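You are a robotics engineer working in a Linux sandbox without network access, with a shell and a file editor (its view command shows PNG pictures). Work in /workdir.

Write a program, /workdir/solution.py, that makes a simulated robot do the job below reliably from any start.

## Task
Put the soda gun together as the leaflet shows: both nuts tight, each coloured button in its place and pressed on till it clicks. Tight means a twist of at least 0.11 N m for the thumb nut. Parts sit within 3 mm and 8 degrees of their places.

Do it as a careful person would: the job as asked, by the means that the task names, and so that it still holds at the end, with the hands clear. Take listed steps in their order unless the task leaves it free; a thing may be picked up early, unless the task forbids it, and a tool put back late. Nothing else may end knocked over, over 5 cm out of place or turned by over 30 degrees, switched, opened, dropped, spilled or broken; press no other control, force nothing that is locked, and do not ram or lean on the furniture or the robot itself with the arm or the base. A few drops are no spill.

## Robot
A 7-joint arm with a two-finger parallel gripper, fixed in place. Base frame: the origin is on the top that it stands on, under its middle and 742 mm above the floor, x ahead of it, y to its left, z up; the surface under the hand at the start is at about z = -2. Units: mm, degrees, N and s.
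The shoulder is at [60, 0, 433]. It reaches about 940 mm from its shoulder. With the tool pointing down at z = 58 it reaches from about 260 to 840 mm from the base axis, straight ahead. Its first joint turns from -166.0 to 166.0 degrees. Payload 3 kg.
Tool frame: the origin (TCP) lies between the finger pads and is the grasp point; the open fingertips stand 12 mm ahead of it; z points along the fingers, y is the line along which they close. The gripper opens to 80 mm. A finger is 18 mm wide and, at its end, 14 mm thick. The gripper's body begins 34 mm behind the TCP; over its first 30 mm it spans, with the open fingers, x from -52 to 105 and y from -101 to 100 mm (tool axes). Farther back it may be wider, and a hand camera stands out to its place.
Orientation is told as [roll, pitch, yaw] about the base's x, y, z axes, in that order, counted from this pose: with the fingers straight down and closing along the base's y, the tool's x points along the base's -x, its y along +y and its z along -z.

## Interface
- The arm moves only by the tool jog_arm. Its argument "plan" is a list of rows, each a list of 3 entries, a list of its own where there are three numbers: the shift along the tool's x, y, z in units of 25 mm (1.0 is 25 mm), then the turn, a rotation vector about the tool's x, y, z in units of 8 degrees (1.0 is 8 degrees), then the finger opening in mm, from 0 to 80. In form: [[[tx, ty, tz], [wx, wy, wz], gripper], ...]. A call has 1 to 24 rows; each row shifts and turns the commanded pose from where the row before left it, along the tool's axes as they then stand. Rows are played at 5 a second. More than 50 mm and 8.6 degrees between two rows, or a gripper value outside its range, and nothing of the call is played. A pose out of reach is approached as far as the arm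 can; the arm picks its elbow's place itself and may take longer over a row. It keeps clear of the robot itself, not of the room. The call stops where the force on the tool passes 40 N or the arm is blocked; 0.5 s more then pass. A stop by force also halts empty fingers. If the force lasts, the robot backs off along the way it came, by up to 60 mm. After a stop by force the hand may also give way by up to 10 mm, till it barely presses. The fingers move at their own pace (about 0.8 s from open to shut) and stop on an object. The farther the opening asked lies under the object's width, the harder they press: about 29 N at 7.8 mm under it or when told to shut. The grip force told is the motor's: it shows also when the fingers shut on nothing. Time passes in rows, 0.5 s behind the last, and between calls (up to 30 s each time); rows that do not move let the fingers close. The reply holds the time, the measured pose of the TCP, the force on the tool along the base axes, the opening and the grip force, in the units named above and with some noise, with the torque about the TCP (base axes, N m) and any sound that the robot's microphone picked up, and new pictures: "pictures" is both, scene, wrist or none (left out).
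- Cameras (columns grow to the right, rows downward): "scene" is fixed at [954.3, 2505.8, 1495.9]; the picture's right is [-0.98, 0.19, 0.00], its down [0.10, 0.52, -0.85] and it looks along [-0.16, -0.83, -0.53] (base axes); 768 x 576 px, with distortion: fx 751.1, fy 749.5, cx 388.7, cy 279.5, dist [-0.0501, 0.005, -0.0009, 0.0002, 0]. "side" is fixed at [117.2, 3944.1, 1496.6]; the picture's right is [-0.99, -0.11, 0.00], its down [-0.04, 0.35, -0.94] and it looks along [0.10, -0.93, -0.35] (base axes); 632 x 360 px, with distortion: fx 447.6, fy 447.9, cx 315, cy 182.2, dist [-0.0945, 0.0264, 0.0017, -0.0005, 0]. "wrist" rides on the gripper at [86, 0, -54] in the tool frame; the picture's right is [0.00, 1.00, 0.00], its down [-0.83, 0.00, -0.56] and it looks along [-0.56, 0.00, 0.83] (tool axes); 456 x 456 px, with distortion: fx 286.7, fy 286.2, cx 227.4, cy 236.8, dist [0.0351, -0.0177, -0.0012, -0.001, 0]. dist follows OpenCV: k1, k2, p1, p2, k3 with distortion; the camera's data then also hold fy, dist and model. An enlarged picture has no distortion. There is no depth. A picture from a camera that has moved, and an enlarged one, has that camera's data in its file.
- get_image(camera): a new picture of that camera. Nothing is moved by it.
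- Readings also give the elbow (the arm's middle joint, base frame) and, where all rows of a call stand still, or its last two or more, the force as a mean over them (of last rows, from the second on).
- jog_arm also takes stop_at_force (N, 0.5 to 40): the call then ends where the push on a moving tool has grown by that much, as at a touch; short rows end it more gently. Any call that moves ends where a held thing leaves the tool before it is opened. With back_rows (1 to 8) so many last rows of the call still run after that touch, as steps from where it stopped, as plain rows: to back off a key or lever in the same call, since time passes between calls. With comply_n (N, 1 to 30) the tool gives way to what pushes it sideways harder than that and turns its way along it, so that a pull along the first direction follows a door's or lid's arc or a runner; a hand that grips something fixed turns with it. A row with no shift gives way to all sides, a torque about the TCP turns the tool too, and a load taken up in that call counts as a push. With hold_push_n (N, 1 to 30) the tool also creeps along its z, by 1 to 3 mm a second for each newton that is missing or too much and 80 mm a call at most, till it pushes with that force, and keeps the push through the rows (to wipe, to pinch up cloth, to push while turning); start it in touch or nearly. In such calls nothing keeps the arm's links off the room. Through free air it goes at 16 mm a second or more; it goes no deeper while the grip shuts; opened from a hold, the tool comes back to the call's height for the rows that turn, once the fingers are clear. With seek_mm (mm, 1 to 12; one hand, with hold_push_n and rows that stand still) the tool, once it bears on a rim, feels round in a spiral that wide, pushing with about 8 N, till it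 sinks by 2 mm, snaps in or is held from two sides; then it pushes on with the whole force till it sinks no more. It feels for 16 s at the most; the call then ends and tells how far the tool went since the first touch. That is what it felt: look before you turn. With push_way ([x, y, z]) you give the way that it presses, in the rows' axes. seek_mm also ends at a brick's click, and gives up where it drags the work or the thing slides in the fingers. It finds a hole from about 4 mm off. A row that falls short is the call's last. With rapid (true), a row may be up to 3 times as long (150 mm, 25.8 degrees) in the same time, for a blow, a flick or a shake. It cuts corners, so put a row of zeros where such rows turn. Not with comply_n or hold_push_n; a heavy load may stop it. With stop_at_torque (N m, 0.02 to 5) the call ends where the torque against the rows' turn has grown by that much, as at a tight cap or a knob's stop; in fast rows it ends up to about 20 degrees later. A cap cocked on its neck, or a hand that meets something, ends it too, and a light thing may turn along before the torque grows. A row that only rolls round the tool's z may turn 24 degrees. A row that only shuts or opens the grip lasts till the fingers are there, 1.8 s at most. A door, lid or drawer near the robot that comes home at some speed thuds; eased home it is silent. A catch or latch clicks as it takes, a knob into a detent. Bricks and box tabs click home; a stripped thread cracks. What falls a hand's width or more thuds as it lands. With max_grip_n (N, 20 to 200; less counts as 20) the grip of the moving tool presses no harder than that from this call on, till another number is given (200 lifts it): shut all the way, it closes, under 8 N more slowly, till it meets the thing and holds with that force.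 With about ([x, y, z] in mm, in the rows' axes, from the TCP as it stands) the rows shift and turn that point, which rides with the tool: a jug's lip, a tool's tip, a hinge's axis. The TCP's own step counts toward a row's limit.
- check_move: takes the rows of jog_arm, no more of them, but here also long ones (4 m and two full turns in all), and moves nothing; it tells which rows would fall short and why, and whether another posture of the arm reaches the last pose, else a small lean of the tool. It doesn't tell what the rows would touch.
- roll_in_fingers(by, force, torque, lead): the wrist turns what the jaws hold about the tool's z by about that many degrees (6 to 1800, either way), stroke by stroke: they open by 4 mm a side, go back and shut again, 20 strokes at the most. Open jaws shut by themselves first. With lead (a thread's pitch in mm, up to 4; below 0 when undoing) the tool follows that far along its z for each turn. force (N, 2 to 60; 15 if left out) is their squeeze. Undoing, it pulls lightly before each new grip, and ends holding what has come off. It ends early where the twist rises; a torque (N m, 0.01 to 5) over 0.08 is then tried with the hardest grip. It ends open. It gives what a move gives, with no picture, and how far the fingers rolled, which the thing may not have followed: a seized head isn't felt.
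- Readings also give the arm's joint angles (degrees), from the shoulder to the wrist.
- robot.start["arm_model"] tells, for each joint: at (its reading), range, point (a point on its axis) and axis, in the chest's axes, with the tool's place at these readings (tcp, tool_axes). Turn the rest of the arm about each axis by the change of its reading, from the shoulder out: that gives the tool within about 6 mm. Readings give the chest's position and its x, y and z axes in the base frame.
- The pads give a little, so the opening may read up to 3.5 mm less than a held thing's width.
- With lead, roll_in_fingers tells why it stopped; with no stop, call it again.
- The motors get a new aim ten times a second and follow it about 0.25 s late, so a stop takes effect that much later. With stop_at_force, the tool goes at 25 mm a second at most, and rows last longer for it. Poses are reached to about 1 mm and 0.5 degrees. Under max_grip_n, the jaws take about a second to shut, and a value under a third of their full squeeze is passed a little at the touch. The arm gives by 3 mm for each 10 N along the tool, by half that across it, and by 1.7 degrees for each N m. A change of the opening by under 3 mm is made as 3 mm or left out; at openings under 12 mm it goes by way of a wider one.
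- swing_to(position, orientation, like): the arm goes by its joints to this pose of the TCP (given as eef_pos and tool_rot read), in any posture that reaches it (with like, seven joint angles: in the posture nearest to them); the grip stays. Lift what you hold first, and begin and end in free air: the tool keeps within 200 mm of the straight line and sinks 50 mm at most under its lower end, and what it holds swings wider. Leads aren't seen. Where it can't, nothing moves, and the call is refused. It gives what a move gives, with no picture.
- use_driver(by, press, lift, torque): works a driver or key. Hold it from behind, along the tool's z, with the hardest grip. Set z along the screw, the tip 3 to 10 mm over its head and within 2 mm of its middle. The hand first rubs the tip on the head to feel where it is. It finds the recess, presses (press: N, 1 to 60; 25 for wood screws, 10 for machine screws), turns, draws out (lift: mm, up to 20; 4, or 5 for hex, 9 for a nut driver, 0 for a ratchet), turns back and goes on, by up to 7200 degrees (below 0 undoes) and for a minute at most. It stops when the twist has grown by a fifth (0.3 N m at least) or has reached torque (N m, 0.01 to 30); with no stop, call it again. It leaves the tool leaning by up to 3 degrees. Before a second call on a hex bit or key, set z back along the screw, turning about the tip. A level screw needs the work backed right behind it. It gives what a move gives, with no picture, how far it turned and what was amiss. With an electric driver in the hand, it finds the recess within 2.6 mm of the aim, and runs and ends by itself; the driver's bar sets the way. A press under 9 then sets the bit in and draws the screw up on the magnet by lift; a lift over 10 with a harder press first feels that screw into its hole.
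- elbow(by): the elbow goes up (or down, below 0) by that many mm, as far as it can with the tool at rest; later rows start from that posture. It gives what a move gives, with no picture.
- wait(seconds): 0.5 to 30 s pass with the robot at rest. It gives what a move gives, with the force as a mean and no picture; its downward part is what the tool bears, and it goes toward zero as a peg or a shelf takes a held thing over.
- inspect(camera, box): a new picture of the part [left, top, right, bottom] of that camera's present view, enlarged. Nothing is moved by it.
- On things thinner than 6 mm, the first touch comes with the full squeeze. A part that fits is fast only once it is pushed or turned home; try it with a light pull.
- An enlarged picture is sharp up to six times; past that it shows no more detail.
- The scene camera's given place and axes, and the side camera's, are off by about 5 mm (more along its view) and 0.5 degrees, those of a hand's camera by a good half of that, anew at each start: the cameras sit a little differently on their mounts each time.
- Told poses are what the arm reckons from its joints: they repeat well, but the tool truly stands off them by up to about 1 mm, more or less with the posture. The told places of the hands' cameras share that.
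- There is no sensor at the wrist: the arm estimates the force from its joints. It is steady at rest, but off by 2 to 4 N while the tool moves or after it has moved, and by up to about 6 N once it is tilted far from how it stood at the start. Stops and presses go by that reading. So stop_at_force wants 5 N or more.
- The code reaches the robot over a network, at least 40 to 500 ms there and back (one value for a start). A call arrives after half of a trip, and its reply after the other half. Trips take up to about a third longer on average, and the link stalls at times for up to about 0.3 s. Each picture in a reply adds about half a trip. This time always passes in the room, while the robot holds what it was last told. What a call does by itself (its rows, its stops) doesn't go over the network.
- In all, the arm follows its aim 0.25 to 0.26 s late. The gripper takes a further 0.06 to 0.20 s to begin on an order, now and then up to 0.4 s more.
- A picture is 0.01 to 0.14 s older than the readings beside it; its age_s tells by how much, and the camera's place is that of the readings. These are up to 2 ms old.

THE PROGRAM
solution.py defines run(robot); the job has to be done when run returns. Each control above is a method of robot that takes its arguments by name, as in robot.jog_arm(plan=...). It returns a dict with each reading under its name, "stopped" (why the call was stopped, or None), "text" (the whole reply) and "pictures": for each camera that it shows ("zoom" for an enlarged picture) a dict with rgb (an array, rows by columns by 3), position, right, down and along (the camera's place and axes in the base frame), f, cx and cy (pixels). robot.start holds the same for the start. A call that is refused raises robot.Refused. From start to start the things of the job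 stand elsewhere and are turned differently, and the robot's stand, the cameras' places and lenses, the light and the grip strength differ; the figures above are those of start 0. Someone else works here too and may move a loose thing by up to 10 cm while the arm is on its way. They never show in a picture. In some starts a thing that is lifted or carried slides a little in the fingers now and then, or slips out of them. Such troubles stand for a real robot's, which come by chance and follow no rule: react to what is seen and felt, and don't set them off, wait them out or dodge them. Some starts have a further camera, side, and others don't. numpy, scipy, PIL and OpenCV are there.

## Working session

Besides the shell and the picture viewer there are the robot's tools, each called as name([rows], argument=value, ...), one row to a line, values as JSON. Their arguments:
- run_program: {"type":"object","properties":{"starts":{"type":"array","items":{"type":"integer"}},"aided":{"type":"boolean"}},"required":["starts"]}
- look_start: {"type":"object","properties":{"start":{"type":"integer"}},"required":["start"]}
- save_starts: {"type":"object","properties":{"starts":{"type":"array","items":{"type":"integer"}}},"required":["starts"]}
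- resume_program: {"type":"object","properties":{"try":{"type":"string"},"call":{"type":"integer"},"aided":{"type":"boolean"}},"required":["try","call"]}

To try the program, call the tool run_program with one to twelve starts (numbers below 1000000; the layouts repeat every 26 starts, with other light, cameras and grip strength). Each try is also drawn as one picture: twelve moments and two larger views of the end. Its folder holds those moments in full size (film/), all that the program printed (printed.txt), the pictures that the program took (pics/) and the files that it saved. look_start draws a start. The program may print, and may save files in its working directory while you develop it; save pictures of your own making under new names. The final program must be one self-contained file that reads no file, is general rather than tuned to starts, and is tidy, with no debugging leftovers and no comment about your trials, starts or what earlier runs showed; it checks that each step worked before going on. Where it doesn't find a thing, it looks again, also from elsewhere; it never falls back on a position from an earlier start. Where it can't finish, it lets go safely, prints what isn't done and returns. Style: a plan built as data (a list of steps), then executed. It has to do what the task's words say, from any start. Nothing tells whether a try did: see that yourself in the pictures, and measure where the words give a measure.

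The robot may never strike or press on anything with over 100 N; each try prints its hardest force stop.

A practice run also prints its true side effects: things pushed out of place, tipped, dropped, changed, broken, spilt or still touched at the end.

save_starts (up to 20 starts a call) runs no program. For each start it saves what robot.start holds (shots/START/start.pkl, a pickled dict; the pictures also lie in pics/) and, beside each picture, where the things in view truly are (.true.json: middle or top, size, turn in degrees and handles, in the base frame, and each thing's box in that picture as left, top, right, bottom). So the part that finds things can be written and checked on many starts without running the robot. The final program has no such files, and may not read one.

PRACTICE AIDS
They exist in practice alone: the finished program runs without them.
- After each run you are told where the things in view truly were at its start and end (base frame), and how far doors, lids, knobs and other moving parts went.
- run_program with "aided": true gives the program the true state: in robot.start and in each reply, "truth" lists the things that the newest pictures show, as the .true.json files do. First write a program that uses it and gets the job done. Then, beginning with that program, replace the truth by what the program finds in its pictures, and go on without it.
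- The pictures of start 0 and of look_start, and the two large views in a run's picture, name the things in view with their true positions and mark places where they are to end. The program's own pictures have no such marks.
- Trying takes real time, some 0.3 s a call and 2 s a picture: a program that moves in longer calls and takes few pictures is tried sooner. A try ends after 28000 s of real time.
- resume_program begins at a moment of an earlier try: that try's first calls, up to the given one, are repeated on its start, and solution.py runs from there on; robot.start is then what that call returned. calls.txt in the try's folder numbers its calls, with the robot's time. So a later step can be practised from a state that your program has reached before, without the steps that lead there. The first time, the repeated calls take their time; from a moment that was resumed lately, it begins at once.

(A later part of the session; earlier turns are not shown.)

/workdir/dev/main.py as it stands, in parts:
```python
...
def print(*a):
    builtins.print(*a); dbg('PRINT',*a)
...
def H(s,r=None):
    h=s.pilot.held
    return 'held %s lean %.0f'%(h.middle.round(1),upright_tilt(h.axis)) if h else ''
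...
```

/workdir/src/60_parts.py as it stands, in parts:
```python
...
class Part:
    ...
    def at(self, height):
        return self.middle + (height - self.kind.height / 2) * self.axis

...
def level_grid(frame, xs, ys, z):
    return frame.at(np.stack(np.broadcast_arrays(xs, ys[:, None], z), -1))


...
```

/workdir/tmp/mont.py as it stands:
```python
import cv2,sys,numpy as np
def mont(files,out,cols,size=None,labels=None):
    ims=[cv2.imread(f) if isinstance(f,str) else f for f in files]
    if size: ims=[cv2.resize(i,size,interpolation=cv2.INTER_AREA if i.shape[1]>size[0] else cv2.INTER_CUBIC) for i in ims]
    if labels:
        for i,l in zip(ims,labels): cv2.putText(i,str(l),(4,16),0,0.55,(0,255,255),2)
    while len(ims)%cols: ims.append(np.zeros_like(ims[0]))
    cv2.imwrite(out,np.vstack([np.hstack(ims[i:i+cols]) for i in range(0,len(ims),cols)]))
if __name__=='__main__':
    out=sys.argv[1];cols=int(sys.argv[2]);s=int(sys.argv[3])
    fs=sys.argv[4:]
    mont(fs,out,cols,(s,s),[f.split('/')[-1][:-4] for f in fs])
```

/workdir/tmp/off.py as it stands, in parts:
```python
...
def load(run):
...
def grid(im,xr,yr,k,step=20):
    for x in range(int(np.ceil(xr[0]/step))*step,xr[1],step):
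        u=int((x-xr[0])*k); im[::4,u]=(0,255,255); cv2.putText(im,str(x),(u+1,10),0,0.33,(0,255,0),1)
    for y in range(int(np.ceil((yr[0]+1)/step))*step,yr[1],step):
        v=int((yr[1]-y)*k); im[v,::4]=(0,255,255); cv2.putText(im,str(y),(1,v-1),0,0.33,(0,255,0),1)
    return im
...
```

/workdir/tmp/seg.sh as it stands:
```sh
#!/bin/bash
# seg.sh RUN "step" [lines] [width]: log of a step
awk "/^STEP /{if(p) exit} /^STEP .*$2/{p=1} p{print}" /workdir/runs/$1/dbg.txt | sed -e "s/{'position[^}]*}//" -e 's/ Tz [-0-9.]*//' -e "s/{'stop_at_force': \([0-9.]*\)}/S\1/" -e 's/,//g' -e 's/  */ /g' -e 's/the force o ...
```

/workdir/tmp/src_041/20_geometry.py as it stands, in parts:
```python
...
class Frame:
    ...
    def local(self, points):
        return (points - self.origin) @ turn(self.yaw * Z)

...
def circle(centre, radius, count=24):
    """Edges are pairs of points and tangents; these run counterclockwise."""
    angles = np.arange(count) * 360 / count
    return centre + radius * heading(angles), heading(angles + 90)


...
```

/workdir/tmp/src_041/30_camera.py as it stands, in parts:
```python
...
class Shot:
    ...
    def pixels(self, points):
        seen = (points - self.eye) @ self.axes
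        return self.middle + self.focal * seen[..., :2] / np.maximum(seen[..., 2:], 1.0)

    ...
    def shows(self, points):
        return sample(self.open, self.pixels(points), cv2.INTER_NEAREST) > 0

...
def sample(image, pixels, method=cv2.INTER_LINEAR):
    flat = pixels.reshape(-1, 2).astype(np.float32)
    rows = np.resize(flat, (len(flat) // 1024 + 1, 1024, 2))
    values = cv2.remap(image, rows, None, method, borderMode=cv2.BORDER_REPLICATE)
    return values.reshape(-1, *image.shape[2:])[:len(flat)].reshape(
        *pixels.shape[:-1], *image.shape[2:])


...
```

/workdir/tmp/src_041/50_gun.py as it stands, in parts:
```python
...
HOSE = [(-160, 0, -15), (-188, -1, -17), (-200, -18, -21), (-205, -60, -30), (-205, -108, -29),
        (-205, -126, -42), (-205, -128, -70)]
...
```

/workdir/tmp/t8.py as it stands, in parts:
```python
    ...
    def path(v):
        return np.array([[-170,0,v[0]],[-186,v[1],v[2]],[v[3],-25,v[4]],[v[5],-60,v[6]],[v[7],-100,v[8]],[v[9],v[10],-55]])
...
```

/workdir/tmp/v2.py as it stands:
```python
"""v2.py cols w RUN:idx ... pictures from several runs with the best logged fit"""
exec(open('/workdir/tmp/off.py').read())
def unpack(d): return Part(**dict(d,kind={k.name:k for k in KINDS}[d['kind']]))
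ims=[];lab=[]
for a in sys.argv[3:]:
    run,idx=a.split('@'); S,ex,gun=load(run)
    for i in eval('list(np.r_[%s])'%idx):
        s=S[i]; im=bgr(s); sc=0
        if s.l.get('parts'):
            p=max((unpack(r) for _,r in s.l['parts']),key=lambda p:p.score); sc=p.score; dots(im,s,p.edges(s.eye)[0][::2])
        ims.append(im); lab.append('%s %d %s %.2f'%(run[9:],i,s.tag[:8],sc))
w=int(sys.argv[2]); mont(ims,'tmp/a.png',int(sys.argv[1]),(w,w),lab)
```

```bash
cd /workdir && cat > tmp/sg.sh <<'E'
#!/bin/bash
# sg.sh RUN step: compact log
/workdir/tmp/seg.sh $1 "$2" 2000 500 | sed -e 's/(the readings.*//' -e 's/; the comm.*//' -e 's/stops so far: /n/' -e 's/the hardest at//' -e 's/the force on the tool passed its limit/LIMIT/' -e 's/ q \[[^]]*\]//' | cut -c1-${3:-150}
E
chmod +x tmp/sg.sh; tmp/sg.sh 042_start141 "back 9" | grep -E " S5 | S20 |g80 S12" ; python3 tmp/v2.py 4 320 "042_start141@234,236,238,240,241,242,243,244"
```

```text
 #1138 1932.3 jog2 g80 S12 [440.5 -50.7 27.0] [0.0 0.1 29.1] F [-0.1 1.5 -1.5] w 80.0 0.1
 #1139 1936.2 jog16 g80 S5 [440.0 -50.5 17.6] [0.1 0.2 29.1] F [-1.3 1.7 -1.4] w 80.0 0.1
 #1140 1938.5 jog8 g80 S20 [419.6 -62.1 17.5] [0.1 0.1 29.1] F [0.2 0.5 -0.7] w 80.0 0.2
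 #1155 2052.4 jog2 g80 S12 [364.8 -37.6 26.3] [0.0 -0.1 126.1] F [0.2 2.0 0.1] w 80.0 0.0
 #1156 2056.1 jog15 g80 S5 [365.0 -37.5 17.6] [0.0 -0.1 126.1] F [0.4 1.1 1.1] w 80.0 0.0
 #1157 2058.4 jog8 g80 S20 [346.5 -50.8 17.6] [0.0 -0.1 126.1] F [0.4 0.0 0.2] w 80.0 0.0
 #1191 2233.6 jog2 g80 S12 [380.4 -33.6 26.6] [0.0 0.1 126.5] F [-0.2 2.2 0.5] w 79.8 0.0 n2  56 N
 #1192 2237.4 jog16 g80 S5 [380.7 -33.8 17.3] [0.0 0.1 126.5] F [-0.3 0.3 1.2] w 79.8 0.0 n2  56 N
 #1193 2239.7 jog8 g80 S20 [398.5 -20.5 16.6] [0.0 0.1 126.5] F [-0.3 1.0 -0.9] w 79.8 0.1 n2  56 N
 #1206 2353.4 jog2 g80 S12 [408.4 -68.7 26.6] [0.1 0.2 -4.0] F [-1.9 1.5 0.4] w 80.0 0.0 n2  56 N
 #1207 2357.2 jog15 g80 S5 [408.5 -68.6 18.4] [0.1 0.1 -3.5] F [0.7 0.1 -1.1] w 80.0 0.0 n2  56 N
 #1208 2359.4 jog8 g80 S20 [385.9 -73.0 18.5] [0.1 0.1 -3.5] F [3.1 0.2 -0.5] w 80.0 0.1 n2  56 N
 #1229 2482.3 jog2 g80 S12 [377.0 -29.5 26.4] [0.0 0.3 -33.6] F [-2.5 1.4 -0.7] w 80.0 0.1 n5  128 N
 #1230 2486.2 jog16 g80 S5 [377.1 -29.1 16.8] [0.0 -0.2 -33.6] F [-1.5 1.0 -0.5] w 80.0 0.0 n5  128 N
 #1231 2488.5 jog8 g80 S20 [389.8 -10.7 16.6] [0.0 -0.2 -33.6] F [-1.6 1.4 -0.7] w 80.0 0.0 n5  128 N
```

View /workdir/tmp/a.png

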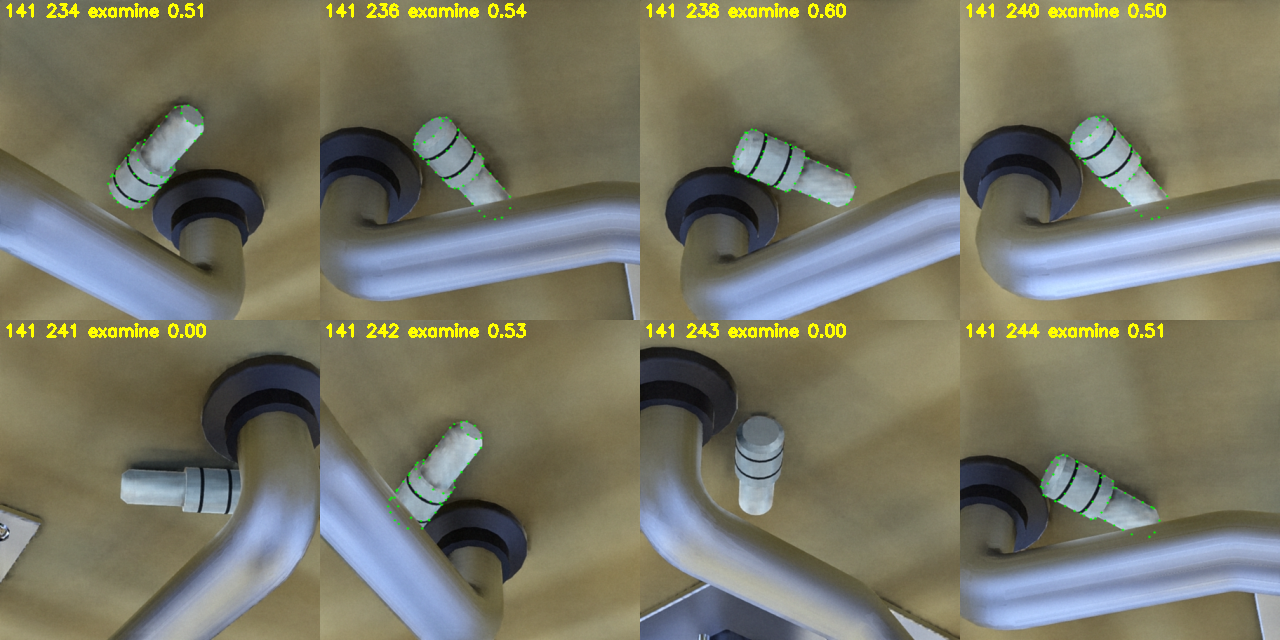

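```bash
cd /workdir && cat > tmp/h1.py <<'E'
exec(open('/workdir/tmp/off.py').read())
runs={}
for r in sorted(glob.glob('runs/02[6-8]*')+glob.glob('runs/03[12456]*')+glob.glob('runs/04*')):
    if os.path.exists(r+'/log.pkl') if (os:=__import__('os')) else 0: runs[int(r.split('start')[1])%26]=r
print(sorted(runs)); pickle.dump(runs,open('tmp/byl.pkl','wb'))
ims=[];lab=[]
for L,r in sorted(runs.items()):
    S,ex,gun=load(r[5:]); p=gun.at([-205,-118,-68])
    c=[s for s in S[:36] if s.tag=='sweep' and s.shows(p[None])[0]]
    c.sort(key=lambda s:gun.local(s.eye)[1])
    s=c[0]; xs=np.arange(-255,-155,.5); ys=np.arange(-60,-170,-.5)
    im=sample(s.rgb,s.pixels(level_grid(gun,xs,ys,-68)),cv2.INTER_CUBIC).clip(0,255)[...,::-1].astype(np.uint8).copy()
    cv2.circle(im,(100,136),32,(0,255,0),1); ims.append(im); lab.append('L%d %s'%(L,r[14:]))
mont(ims,'tmp/a.png',7,(200,220),lab)
E
python3 tmp/h1.py
```

```text
[0, 1, 2, 3, 4, 5, 6, 7, 8, 9, 10, 11, 12, 13, 14, 15, 16, 17, 18, 19, 20, 21, 22, 23, 24, 25]
```

View /workdir/tmp/a.png

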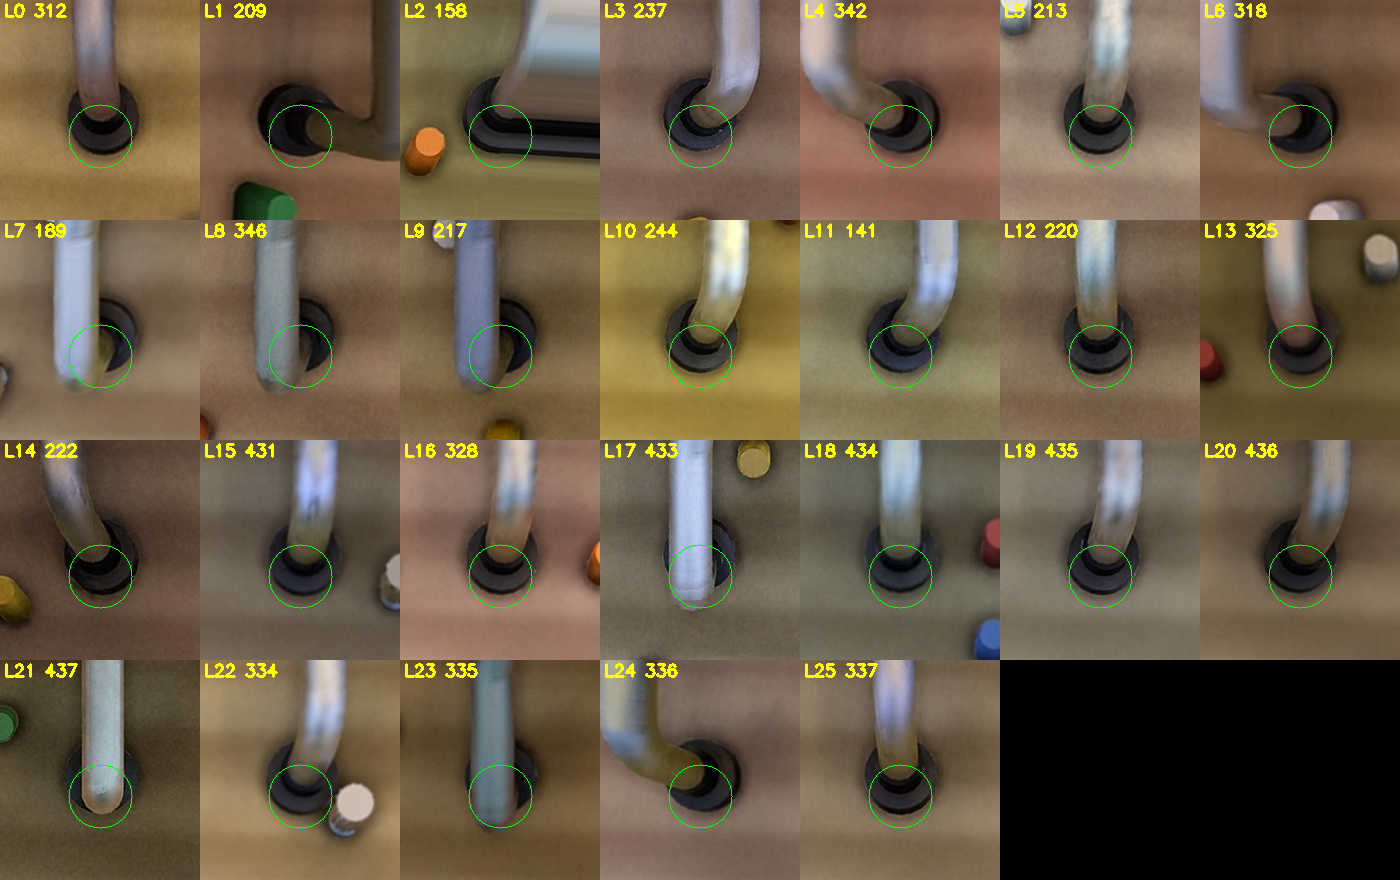

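```bash
cd /workdir && cat > tmp/h2.py <<'E'
exec(open('/workdir/tmp/off.py').read())
runs=pickle.load(open('tmp/byl.pkl','rb')); C=[]
for r in glob.glob('runs/042*')+['runs/041_start433']:
    S,ex,gun=load(r[5:]); p=gun.at([-205,-60,-40])
    for s in S:
        l=s._l; e=gun.local(np.array(l['position'])); A=np.stack([l[k] for k in('right','down','along')],1)
        P=(gun.at([[-205,-135,-70],[-205,10,-10]])-l['position'])@A; u=np.array([l['cx'],l['cy']])+l['f']*P[:,:2]/P[:,2:]
        d=e-[-205,-60,-40]
        if (P[:,2]>0).all() and (u>0).all() and (u<768).all(): C.append((abs(d[0])/norm(d)**2*1e3,d[2]/norm(d)**2*1e3*(d[2]/norm(d))**6,s,gun))
ims=[];lab=[];H=np.array(HOSE,float)
for _,_,s,gun in sorted(C,key=lambda c:-c[0])[:4]:
    ys=np.arange(-150,30,1/3); zs=np.arange(10,-80,-1/3); Yy,Zz=np.meshgrid(ys,zs)
    im=sample(s.rgb,s.pixels(gun.at(np.stack([Yy*0-205,Yy,Zz],-1))),cv2.INTER_CUBIC).clip(0,255)[...,::-1].astype(np.uint8).copy()
    cv2.polylines(im,[np.c_[(H[:,1]+150)*3,(10-H[:,2])*3].astype(np.int32)],0,(0,0,255)); ims.append(grid(im,(-150,30),(-80,10),3)); print(gun.local(s.eye))
out=np.vstack([np.hstack(ims[:2]),np.hstack(ims[2:])]); ims=[]
for _,_,s,gun in sorted(C,key=lambda c:-c[1])[:2]:
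    ys=np.arange(-150,30,1/3); xs=np.arange(-140,-230,-1/3); Yy,Xx=np.meshgrid(ys,xs)
    im=sample(s.rgb,s.pixels(gun.at(np.stack([Xx,Yy,Xx*0-20],-1))),cv2.INTER_CUBIC).clip(0,255)[...,::-1].astype(np.uint8).copy()
    cv2.polylines(im,[np.c_[(H[:,1]+150)*3,(-140-H[:,0])*3].astype(np.int32)],0,(0,0,255)); ims.append(grid(im,(-150,30),(-230,-140),3)); print(gun.local(s.eye))
cv2.imwrite('tmp/a.png',np.vstack([out,np.hstack(ims)])); print(s.rgb.shape)
E
python3 tmp/h2.py
```

```text
[-338.84 -172.01   44.22]
[   8.77 -175.87   30.15]
[-17.62 -75.36 109.05]
[-11.78 -43.22 103.37]
[-198.06    2.46  160.23]
[-199.29    5.44  155.9 ]
(456, 456, 3)
```

View /workdir/tmp/a.png

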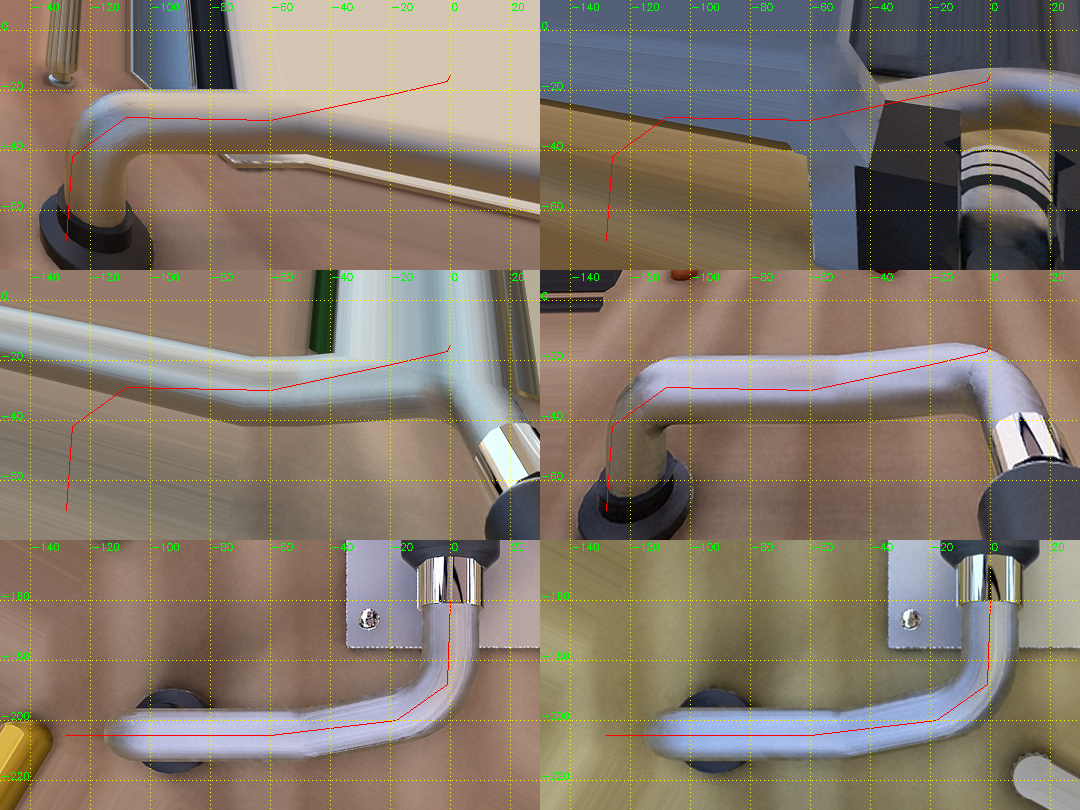

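```bash
cd /workdir && wc -l src/*.py && cat src/85_handler.py
```

```text
   20 src/10_head.py
  152 src/20_geometry.py
  111 src/30_camera.py
  235 src/40_arm.py
   76 src/50_gun.py
  363 src/60_parts.py
  206 src/70_bench.py
  168 src/80_scout.py
  293 src/85_handler.py
  229 src/90_fitter.py
 1853 total
# ---------------------------------------------------------------- picking up and putting down

GRIP_TILTS = (0, 15, -15, 28, -28, 38, 45, 52)
REST_TILTS = (-28, 52)  # at which the hand can set a part on the table
# Ways out of a grip: first backward and upward by these, then straight up.
WAYS_OUT = np.array([(0, 25), (22, 22), (35, 4)])
# What it costs to hold a part so that it is upright at that tilt; the dear ones need a second grip.
LEAN_COSTS = ((-180, 60), (-128, 36), (-48, 30), (-38, 6), (-28, 0), (55, 0), (75, 8), (85, 30),
              (152, 30), (180, 60))
# What it costs to close the fingers that far askew to a part on its side; at 90 they take its ends.
SKEW_COSTS = {0: 0, 20: 60, -20: 60, 90: 100, 40: 130, -40: 130, 70: 160, -70: 160}
# For each opening, where across the fingertips a part can be touched to shift it; best first.
FINGERTIPS = {0: (0, -10, 10), 80: (-47, 47, -43, 43, -51, 51)}
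LIFT = 55.0
TOUCH = 7.0


def upright_tilt(axis):
    """The hand's tilt at which an axis, given in the tool's frame, points up."""
    return np.degrees(np.arctan2(axis[..., 0], -axis[..., 2]))


def rest_tilt(held):
    """The hand's tilt for setting the part down: on its foot if it will stand, else on its side."""
    tilt = upright_tilt(held.axis)
    if abs(tilt - tilt.clip(*REST_TILTS)) > 65 * held.kind.radius / held.kind.height:
        tilt -= 90 * np.sign(tilt)
    return tilt.clip(*REST_TILTS)


def grip_yaws(part):
    """The yaws at which the fingers can close on the part, and by how much each is askew to it."""
    if part.stance and part.kind is not PLATE:
        return choices(range(0, 360, 10), [0])
    turns, skews = choices((0, 180), [0] if part.stance else SKEW_COSTS)
    return bearing(part.axes[:, 0] if part.stance else part.axis) + turns + skews, skews


def grips(part):
    """All ways to take the part: the paths down to it, the openings for them, and their costs."""
    kind, headings = part.kind, np.transpose(grip_yaws(part))
    asides = range(-55, 56, 11) if kind is PLATE else (0, -5, 5)
    hold, facing, way, tilts, aside, margin, shallow = choices(
        range(len(kind.holds)), range(len(headings)), range(len(WAYS_OUT)),
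        GRIP_TILTS, asides, (18, 7), [0] if part.stance else [0, 1]).astype(int)
    (low, high, width), (yaws, skews) = np.array(kind.holds)[hold].T, headings[facing].T
    forward = heading(yaws)
    if part.stance:
        tips = part.at((low + 2.5 if part.stance > 0 else high - 2.5)[:, None])
        sideways = heading(yaws + 90)
        tips[:, 2] -= aside * (forward @ part.axis) + width / 2 * np.abs(sideways @ part.axis)
    else:
        heights = np.where(np.abs(skews) > 45, kind.height / 2, 0.4 * low + 0.6 * high)
        tips = part.at(heights[:, None]) - np.outer(np.where(shallow, 2, kind.radius - 2), Z)
    axes = hand_axes(yaws, tilts)
    pads = tips + np.outer(9 * np.abs(axes[:, 2]).sum(1), Z) + aside[:, None] * forward
    backward, upward = WAYS_OUT[way].T
    back = (backward * np.sign(tilts + 1))[:, None] * forward
    poses = poses_for(pads, 3 * Z, yaws, tilts)
    near = shifted(poses, back + np.outer(upward, Z))
    paths = np.stack([shifted(poses, back + LIFT * Z), near, poses], 1)
    costs = (3 * hold + np.abs(tilts) / 8 + np.abs(aside) / 2 + 1.5 * way + 1.5 * (margin < 10)
             + 40 * shallow + 3 * (kind is BUTTON) * (tilts != 0)
             + [SKEW_COSTS[skew] for skew in skews]
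             + np.interp(upright_tilt(part.axis @ axes), *zip(*LEAN_COSTS)) * (np.abs(skews) < 45))
    if kind is PLATE and abs(part.axes[2, 1]) > 0.3:
        costs += np.inf  # so steep that the fingers would flip it
    across, along, _ = np.abs(heading(skews)).T
    return paths, across * width + along * kind.height + margin, costs


def squeezed(held):
    """A part in the tool's frame, once the pads have centred it and, if they can, squared it."""
    skew = np.degrees(np.arcsin(held.axis[1].clip(-1, 1)))
    skew *= abs(skew) < {VALVE: 55, PLATE: 0}.get(held.kind, 10)
    return held.nudged(np.r_[-held.middle[1] * Y, skew * unit(np.cross(Y, held.axis))])


class Handler:
    """Takes parts from the table, and lowers them on to things."""

    def __init__(self, pilot, scout):
        self.pilot, self.scout, self.arm, self.bench = pilot, scout, pilot.arm, pilot.bench
        self.way_out, self.clear_height = [], None  # back to free air: through these poses, then up
        self.attempts = np.zeros((0, 5))  # the poses at which grips missed and drags ended

    def repeats(self, poses, distance, angle):
        """How many of the earlier attempts were within that distance and angle of each pose."""
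        gaps = poses[:, None] - self.attempts
        turns = np.abs(wrap(2 * gaps[..., 3])) / 2
        return ((norm(gaps[..., :3], axis=2) <= distance) & (turns <= angle)).sum(1)

    def pick(self, part):
        """Takes the part, after a last look from above the grip unless it was just found anew."""
        arm, pilot = self.arm, self.pilot
        paths, openings, costs = grips(part)
        repeats = self.repeats(paths[:, -1], 20, 12)
        obstacles = self.bench.obstacles(but=[part])
        hidden = free_sight(part.middle, eyes_at(paths[:, 0]), obstacles) < 6

        def room(index):
            load = part.relative_to(paths[index, -1, :3], hand_axes(*paths[index, -1, 3:]))
            return pilot.room_along(paths[index], obstacles, openings[index], load)

        pilot.open_wide()
        index = pilot.approach(paths, np.where(repeats > 1, np.inf, costs + 3 * hidden), room)
        self.bench.loose.remove(part)
        try:
            seen = part if hidden[index] or repeats[index] else self.look_again(part)
            hover, near, pose = shifted(paths[index], seen.middle - part.middle)
            self.way_out, self.clear_height = [near], hover[2]
            arm.grip(openings[index])
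            arm.move(near, shifted(pose, 3 * unit(near - pose)[:3]), stop_at_force=12)
            arm.move(pose, step=1.5, stop_at_force=12)
            held = seen.relative_to(arm.place, arm.axes)
            arm.grip(0)
            if not 0.6 * part.kind.holds[0][2] < arm.width < openings[index] - 3:
                raise Trouble(f"the fingers missed the {part.kind.name}")
        except Trouble:
            self.attempts = np.r_[self.attempts, paths[index, -1:]]
            self.scout.lose(part)
            arm.grip(openings[index])
            raise
        pilot.held = squeezed(held)
        self.rise()

    def drag_costs(self, part, shifts):
        """Low for short shifts that give the fingers room and push no other part along."""
        bench, (paths, openings, _) = self.bench, grips(part)
        obstacles, fixtures = bench.obstacles(but=[part]), bench.obstacles(but=bench.loose)
        poses = np.unique(paths[paths[:, -1, 4] == 0, -1], axis=0)
        poses = poses[::len(poses) // 60 + 1]

        def meets(solids, shift):
            gaps = clearance(part.skin + np.linspace(0, shift, 6)[:, None], solids)
            return (gaps < gaps[0].clip(max=0) - 2).any()

        def cost(shift):
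            rooms = self.pilot.hand_room(poses[:, :3] + shift, hand_axes(*poses[:, 3:].T),
                                         obstacles, openings[0])
            return norm(shift) / 8 - 2 * min(rooms.max(), 5) + 25 * meets(obstacles, shift)

        return np.array([np.inf if meets(fixtures, shift) else cost(shift) for shift in shifts])

    def drag(self, part, opening):
        """Shifts a part that cannot be gripped toward open ground.

        A fingertip pushes it from behind or, where there is no room for that, draws it by its top.
        """
        arm, pilot, obstacles = self.arm, self.pilot, self.bench.obstacles(but=[part])
        scale = 2.5 if part.kind is PLATE else 1
        lengths, ways = choices((16, 30, 44, 70, 100), range(0, 360, 30))
        shifts = lengths[:, None] * heading(ways + grip_yaws(part)[0][0])
        which, turns, aside, spot, on_top = choices(
            range(len(shifts)), range(0, 360, 15), (0, -5, 5), range(len(FINGERTIPS[opening])),
            (0, 1)).astype(int)
        costs = (self.drag_costs(part, shifts)[which] + np.abs(aside) / 4 + spot
                 + np.where(on_top, 14, 20 * np.abs(heading(2 * turns)[:, 1])))
        run_ups = ((part.middle - part.skin) @ unit(shifts).T).max(0) + 18
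        behind = part.middle - run_ups[:, None] * unit(shifts)
        top = part.middle + (part.kind.height / 2 if part.stance else part.kind.radius) * Z
        tips = np.c_[scale * aside, np.take(FINGERTIPS[opening], spot), np.full(len(spot), 12)]
        poses = poses_for(np.where(on_top[:, None], top, behind[which]), tips,
                          bearing(shifts)[which] + turns, 0 * turns)
        strokes = shifts[which] + np.outer(1 - on_top, [7, 7, 0]) * unit(shifts)[which]
        paths = np.stack([shifted(poses, LIFT * Z), poses, shifted(poses, strokes)], 1)

        def room(index):
            clear = on_top[index] or pilot.room_along(poses[[index]], part.solids, opening) > 2
            return clear and pilot.room_along(paths[index], obstacles, opening)

        arm.grip(opening)
        index = pilot.approach(paths, costs + 15 * self.repeats(paths[:, -1], 25, 90), room)
        hover, pose, end = paths[index]
        self.attempts = np.r_[self.attempts, [end]]
        self.scout.lose(part, shifts[which[index]] / (1 + on_top[index]))
        self.clear_height, sink = hover[2], 1.5 * scale * on_top[index] * Z
        arm.move(shifted(pose, 9 * Z), stop_at_force=12)
        arm.go(shifted(pose, -4 * sink), step=0.6, stop_at_force=5)
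        if arm.place[2] > pose[2] + 7:
            raise Trouble(f"something is in the way of the {part.kind.name}")
        arm.move(shifted(arm.pose, strokes[index] - sink), step=3, stop_at_force=20)
        self.rise()

    def look_again(self, part):
        """The part as it is seen from here."""
        shot = self.pilot.snapshot(part.middle, 22 + part.kind.radius)
        seen = refine(slide(part, shot, 3, Z), [shot], ON_TABLE[:3], (1, 0.5))
        if seen.score < FAIR or norm(seen.middle - part.middle) > 3:
            raise Trouble(f"the {part.kind.name} is no longer where it was")
        return seen

    def check_grip(self):
        """Looks how the held part sits between the fingers."""
        arm = self.arm
        part = self.pilot.held.moved(arm.place, arm.axes)
        shot = arm.shoot(part.middle, 20 + part.kind.radius)
        closing, still = arm.axes[:, 1], np.zeros(3)
        freedom = np.array([np.r_[np.cross(closing, Z), still], np.r_[closing / 2, still],
                            np.r_[still, 2 * closing], np.r_[2 * Z, still]])
        seen = refine(part, [shot], freedom[:3])
        best = seen.score + 0.1
        for lean in range(-40, 41, 8):
            slid = slide(part.nudged(np.r_[still, lean * closing]), shot, 12)
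            slid = refine(slid, [shot], freedom, (0.7, 0.4))
            if slid.score - abs(lean) / 150 > best:
                seen, best = slid, slid.score - abs(lean) / 150
        if seen.score < FAINT:
            raise Trouble(f"the {part.kind.name} does not sit well in the fingers")
        self.pilot.held = seen.relative_to(arm.place, arm.axes)

    def carry(self, targets, yaws, tilt, opening, costs=0):
        """Brings the held part's middle above the best of the targets, and gives that target."""
        held, obstacles = self.pilot.held, self.bench.obstacles()
        poses = poses_for(targets, held.middle, yaws, np.full(len(yaws), tilt))
        paths = np.stack([shifted(poses, LIFT * Z), poses], 1)
        return targets[self.pilot.approach(
            paths, costs, lambda index: self.pilot.room_along(paths[index], obstacles, opening))]

    def lower(self, target, tilt, free, depth):
        """Lowers the held part: quickly till free mm above the target, then feeling its way."""
        arm = self.arm
        pose = poses_for(target, self.pilot.held.middle, bearing(arm.aim_axes[:, 1]) - 90, tilt)
        self.clear_height = pose[2] + LIFT
        arm.move(shifted(pose, (free + 15) * Z), shifted(pose, (free + 2) * Z), step=12)
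        arm.move(shifted(pose, free * Z), step=1.5)
        arm.go(shifted(pose, (free - depth) * Z), step=1.2, stop_at_force=TOUCH)

    def height_above(self, target):
        return (self.arm.place + self.arm.axes @ self.pilot.held.middle - target)[2]

    def feel_in(self):
        """Feels round for the seat, with a part that bears on its rim."""
        self.arm.hold_still(3, hold_push_n=8, seek_mm=4, push_way=(-Z @ self.arm.axes).tolist())

    def let_go(self, opening):
        self.arm.grip(opening)
        self.pilot.held = None
        self.rise()

    def rise(self):
        """Takes the hand back into free air."""
        if self.clear_height is not None:
            poses = self.way_out or [np.r_[self.arm.aim_place, self.arm.pose[3:]]]
            self.way_out = []
            self.arm.move(*poses, np.r_[poses[-1][:2], self.clear_height, poses[-1][3:]], step=12)
            self.clear_height = None

    def set_down(self, tilt):
        """Puts the held part on a free spot of the table, from where it can be taken anew."""
        held, table, up = self.pilot.held, self.bench.table, hand_axes(0, tilt)[2]
        lowest = ((held.middle - finger_skin(0)) @ up).max() + 1.5
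        height = max(lowest, abs(up @ held.axis) * held.kind.height / 2
                     + norm(np.cross(up, held.axis)) * held.kind.radius)
        xs, ys, yaws = choices(range(-360, 361, 40), range(-160, 241, 40), range(0, 360, 45))
        spots = table.at(np.c_[xs, ys, np.full(len(xs), height)])
        obstacles = self.bench.obstacles()
        free = clearance(spots, obstacles, 200) - held.kind.radius
        cramped = 170 - clearance(spots + 70 * Z, self.bench.large_things, 170)
        awkward = np.abs(norm((spots - SHOULDER)[:, :2], axis=1) - 480)
        costs = (70 - free).clip(0) / 8 + cramped / 12 + np.hypot(xs, ys) / 150 + awkward / 70
        opening = self.arm.width + 20
        spot = self.carry(spots, yaws, tilt, opening, np.where(free > 25, costs, np.inf))
        self.lower(spot, tilt, 10, 10 + height - lowest)
        self.scout.lose(replace(held, middle=spot))
        self.let_go(opening)

    def put_back(self):
        """Lowers the held part on to whatever is below it, and lets it go there."""
        arm = self.arm
        self.clear_height = arm.place[2]
        arm.go(shifted(arm.pose, (self.bench.table.origin - arm.place) * Z), step=2,
               stop_at_force=TOUCH)
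        self.scout.lose(self.pilot.held.moved(arm.place, arm.axes))
        self.let_go(arm.width + 10)

    def recover(self):
        """Gets the hand back into free air, and empties it."""
        self.arm.hold_still(2)
        if self.pilot.held and self.arm.width < 4:
            self.scout.lose(self.pilot.held.moved(self.arm.place, self.arm.axes))
            self.pilot.held = None
        self.rise()
        if self.pilot.held:
            with suppress(Trouble):
                self.check_grip()
            for tilt in (rest_tilt(self.pilot.held), 0):
                with suppress(NoWay):
                    self.set_down(tilt)
                    return
            self.put_back()
```

```bash
cd /workdir && cat src/90_fitter.py
```

```text
# ---------------------------------------------------------------- putting the gun together

TIGHT = 0.11  # N m
PRESS = 33.0
TRIES = 12


@dataclass(frozen=True)
class Fitting:
    """How a kind of part goes on. Heights are counted from where the part ends up.

    entry: where it first meets the gun.
    release: down to where the fingers take it.
    caught: below which it is surely in or on its seat.
    rest: the most that is left once it is let go.
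    score: above which the pictures show it on its seat, and not the bare seat.
    """
    entry: float
    release: float
    caught: float
    rest: float
    opening: float
    score: float = FAIR


FITTINGS = {VALVE: Fitting(18, 8, 14, 3, 18, 0.43), PLATE: Fitting(18, -2, 6, 2.5, 68),
            NUT: Fitting(9, 2, 7.6, 8.2, 27), BUTTON: Fitting(8, 0, 5, 4.5, 22)}


@dataclass(frozen=True)
class Seat:
    """Where the foot of a part ends up, in the gun's frame."""
    kind: object
    foot: tuple
    colour: str = None


class Fitter:
    """The actions that the plan is made of. Each raises Trouble unless it is seen to work."""

    def __init__(self, robot):
        self.arm = Arm(robot)
        self.bench = self.pilot = self.scout = self.handler = None
        self.offered = {}  # the part that was last carried toward each seat

    def find_gun(self):
        self.bench = Bench(measure_gun(self.arm))
        self.pilot = Pilot(self.arm, self.bench)
        self.scout = Scout(self.pilot)
        self.handler = Handler(self.pilot, self.scout)
        self.scout.map_furniture()

    def seated(self, seat):
        """The part as it is to end up."""
        return standing(seat.kind, self.bench.gun.at(seat.foot), self.bench.gun.yaw)

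    def height_on(self, seat, limit):
        """How much too high the part on the seat is; infinite if none is seen there.

        As long as that seems to be over the limit, the seat is pictured from another side.
        """
        part = replace(self.seated(seat), sunk=-1 - seat.foot[2])
        top, radius = part.at(seat.kind.height), 18 + seat.kind.radius
        shots, height = [], np.inf
        while height > limit and len(shots) < 3:
            shots.append(self.pilot.look(top, radius, 170, shots) if shots
                         else self.pilot.snapshot(top, radius))
            toward = unit(shots[-1].eye - top) * [1, 1, 0]
            seen = likeliest(slide(part.moved(lift * Z, np.eye(3)), shots[-1], 2, toward)
                             for lift in (0, 3, 6))
            if seen.score > FITTINGS[seat.kind].score and norm(toward) > 0.37:
                height = min(height, (seen.middle - part.middle)[2])
        return height

    def fetch(self, seat):
        """Takes a part for the seat, the one with most room round it first."""
        bench, parts = self.bench, self.scout.find(seat.kind, seat.colour)
        parts.sort(key=lambda one: -clearance(one.middle + 15 * Z, bench.obstacles(but=[one])))
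        for part in parts:
            with suppress(NoWay):
                self.handler.pick(part)
                return
        for opening, part in product(FINGERTIPS, parts):
            with suppress(NoWay):
                self.handler.drag(part, opening)
                raise Trouble(f"the {seat.kind.name} had to be shifted clear first")
        raise Trouble(f"the fingers cannot get at the {seat.kind.name}")

    def offer(self, seat):
        """Lowers the held part on to its seat, and lets it go once it has caught."""
        handler, pilot, fitting = self.handler, self.pilot, FITTINGS[seat.kind]
        if abs(pilot.held.axis[1]) > 0.05 or norm(pilot.held.middle) > 30:
            raise Trouble(f"the {seat.kind.name} needs a better grip")
        self.offered[seat] = pilot.held
        target = self.seated(seat).middle
        yaws = self.bench.gun.yaw + np.arange(0, 360, 180 if seat.kind is PLATE else 7.5)
        handler.carry(np.tile(target + max(fitting.release, 0) * Z, (len(yaws), 1)), yaws,
                      upright_tilt(pilot.held.axis), fitting.opening)
        handler.check_grip()
        tilt = upright_tilt(pilot.held.axis)
        if abs(tilt - self.arm.pose[4]) > 12:
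            raise Trouble(f"the {seat.kind.name} has turned in the fingers")
        handler.lower(target, tilt, fitting.entry + 4, fitting.entry + 4 - fitting.release)
        if handler.height_above(target) > fitting.caught:
            handler.feel_in()
        if handler.height_above(target) > fitting.caught:
            raise Trouble(f"the {seat.kind.name} did not go on")
        handler.let_go(fitting.opening)

    def put_on(self, seat):
        """Fetches a part and puts it on its seat."""
        rest = FITTINGS[seat.kind].rest
        if seat not in self.offered or self.height_on(seat, rest) > rest:
            self.fetch(seat)
            self.offer(seat)
            if self.height_on(seat, rest) > rest:
                self.scout.lose(self.seated(seat))
                raise Trouble(f"the {seat.kind.name} is not on its seat")
        self.bench.fitted.append(replace(self.seated(seat), colour=self.offered[seat].colour))

    def reach_down(self, tips, opening):
        """Brings the upright fingers' tips down to that point, and gives their pose."""
        self.arm.grip(opening)
        yaws = self.arm.pose[3] + np.arange(0, 360, 15)
        poses = poses_for(tips, 12 * Z, yaws, 0 * yaws)
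        paths = np.stack([shifted(poses, 45 * Z), poses], 1)
        solids = self.bench.large_things
        _, pose = paths[self.pilot.approach(
            paths, 0, lambda index: self.pilot.room_along(paths[index], solids, opening))]
        self.handler.clear_height = pose[2] + 45
        self.arm.move(shifted(pose, 14 * Z), step=12)
        self.arm.move(pose, step=3, stop_at_force=12)
        return pose

    def run_down(self, seat):
        """Rolls the nut down its stud, till it is seen on the plate and the twist has risen."""
        firm, rest = False, FITTINGS[NUT].rest
        for _ in range(8):
            height = self.height_on(seat, 1.5 if firm else rest)
            if firm and height <= 1.5:
                return
            if height > rest:
                self.bench.fitted.pop()
                self.put_on(seat)
            self.reach_down(self.seated(seat).at(15 + np.clip(height, 0, 5) / 2), 32)
            firm = self.arm.roll(by=900, lead=0.8, torque=TIGHT + 0.03)
            self.handler.rise()
        raise Trouble("the nut does not go down")

    def tighten(self, seat):
        """Turns the nut on with the hardest grip till the fingers slip, then tries its twist."""
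        arm = self.arm
        self.reach_down(self.seated(seat).at(14.2), 29)
        for _ in range(4):
            arm.twist(arm.linkage.low[6] + 65 - arm.joints[6])
            arm.grip(0)
            arm.twist(180)
            arm.grip(29)
        firm = arm.roll(by=360, force=40, torque=TIGHT + 0.015)
        self.handler.rise()
        if not firm:
            raise Trouble("the nut is not tight yet")

    def press(self, seat):
        """Presses the button on with the shut fingers, and listens for its click."""
        self.arm.heard = ""
        pose = self.reach_down(self.seated(seat).at(BUTTON.height + 6), 0)
        self.arm.go(shifted(pose, -23 * Z), step=1.05, stop_at_force=PRESS)
        self.handler.rise()
        limit = 2.5 if "snap" in self.arm.heard or "click" in self.arm.heard else 0.8
        if self.height_on(seat, limit) > limit:
            raise Trouble("the button has not clicked home")

    def stand_clear(self):
        self.pilot.look(self.bench.gun.origin, 100, 330)

    def recover(self):
        if self.handler:
            self.handler.recover()


@dataclass(frozen=True)
class Step:
    name: str
    action: object
    arguments: tuple = ()


def make_plan():
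    """The leaflet's steps, in its order."""
    valves = [Seat(VALVE, tuple(bore - 18 * Z)) for bore in BORES]
    nuts = [Seat(NUT, tuple(stud + 6 * Z)) for stud in STUDS]
    buttons = [Seat(BUTTON, tuple(bore + 10 * Z), colour) for bore, colour in zip(BORES, COLOURS)]
    plan = [Step("find the gun", Fitter.find_gun)]
    for number, seat in enumerate(valves, 1):
        plan += [Step(f"put in valve {number}", Fitter.put_on, (seat,))]
    plan += [Step("put on the button plate", Fitter.put_on, (Seat(PLATE, (0, 0, 0)),))]
    for number, seat in enumerate(nuts, 1):
        plan += [Step(f"put on thumb nut {number}", Fitter.put_on, (seat,)),
                 Step(f"run down thumb nut {number}", Fitter.run_down, (seat,)),
                 Step(f"tighten thumb nut {number}", Fitter.tighten, (seat,))]
    for seat in buttons:
        plan += [Step(f"put on the {seat.colour} button", Fitter.put_on, (seat,)),
                 Step(f"press the {seat.colour} button home", Fitter.press, (seat,))]
    return plan + [Step("take the hand away", Fitter.stand_clear)]


def carry_out(step, fitter, setbacks):
    """Tries the step several times, and tells whether it was done."""
    for _ in range(TRIES):
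        try:
            step.action(fitter, *step.arguments)
            return True
        except setbacks as setback:
            print(f"{step.name}: {setback}")
        for _ in range(3):
            with suppress(*setbacks):
                fitter.recover()
                break
    return False


def run(robot):
    fitter, plan = Fitter(robot), make_plan()
    for index, step in enumerate(plan):
        if not carry_out(step, fitter, (Trouble, robot.Refused)):
            print("Not done: " + "; ".join(left.name for left in plan[index:]))
            return
    print("The soda gun is put together.")
```

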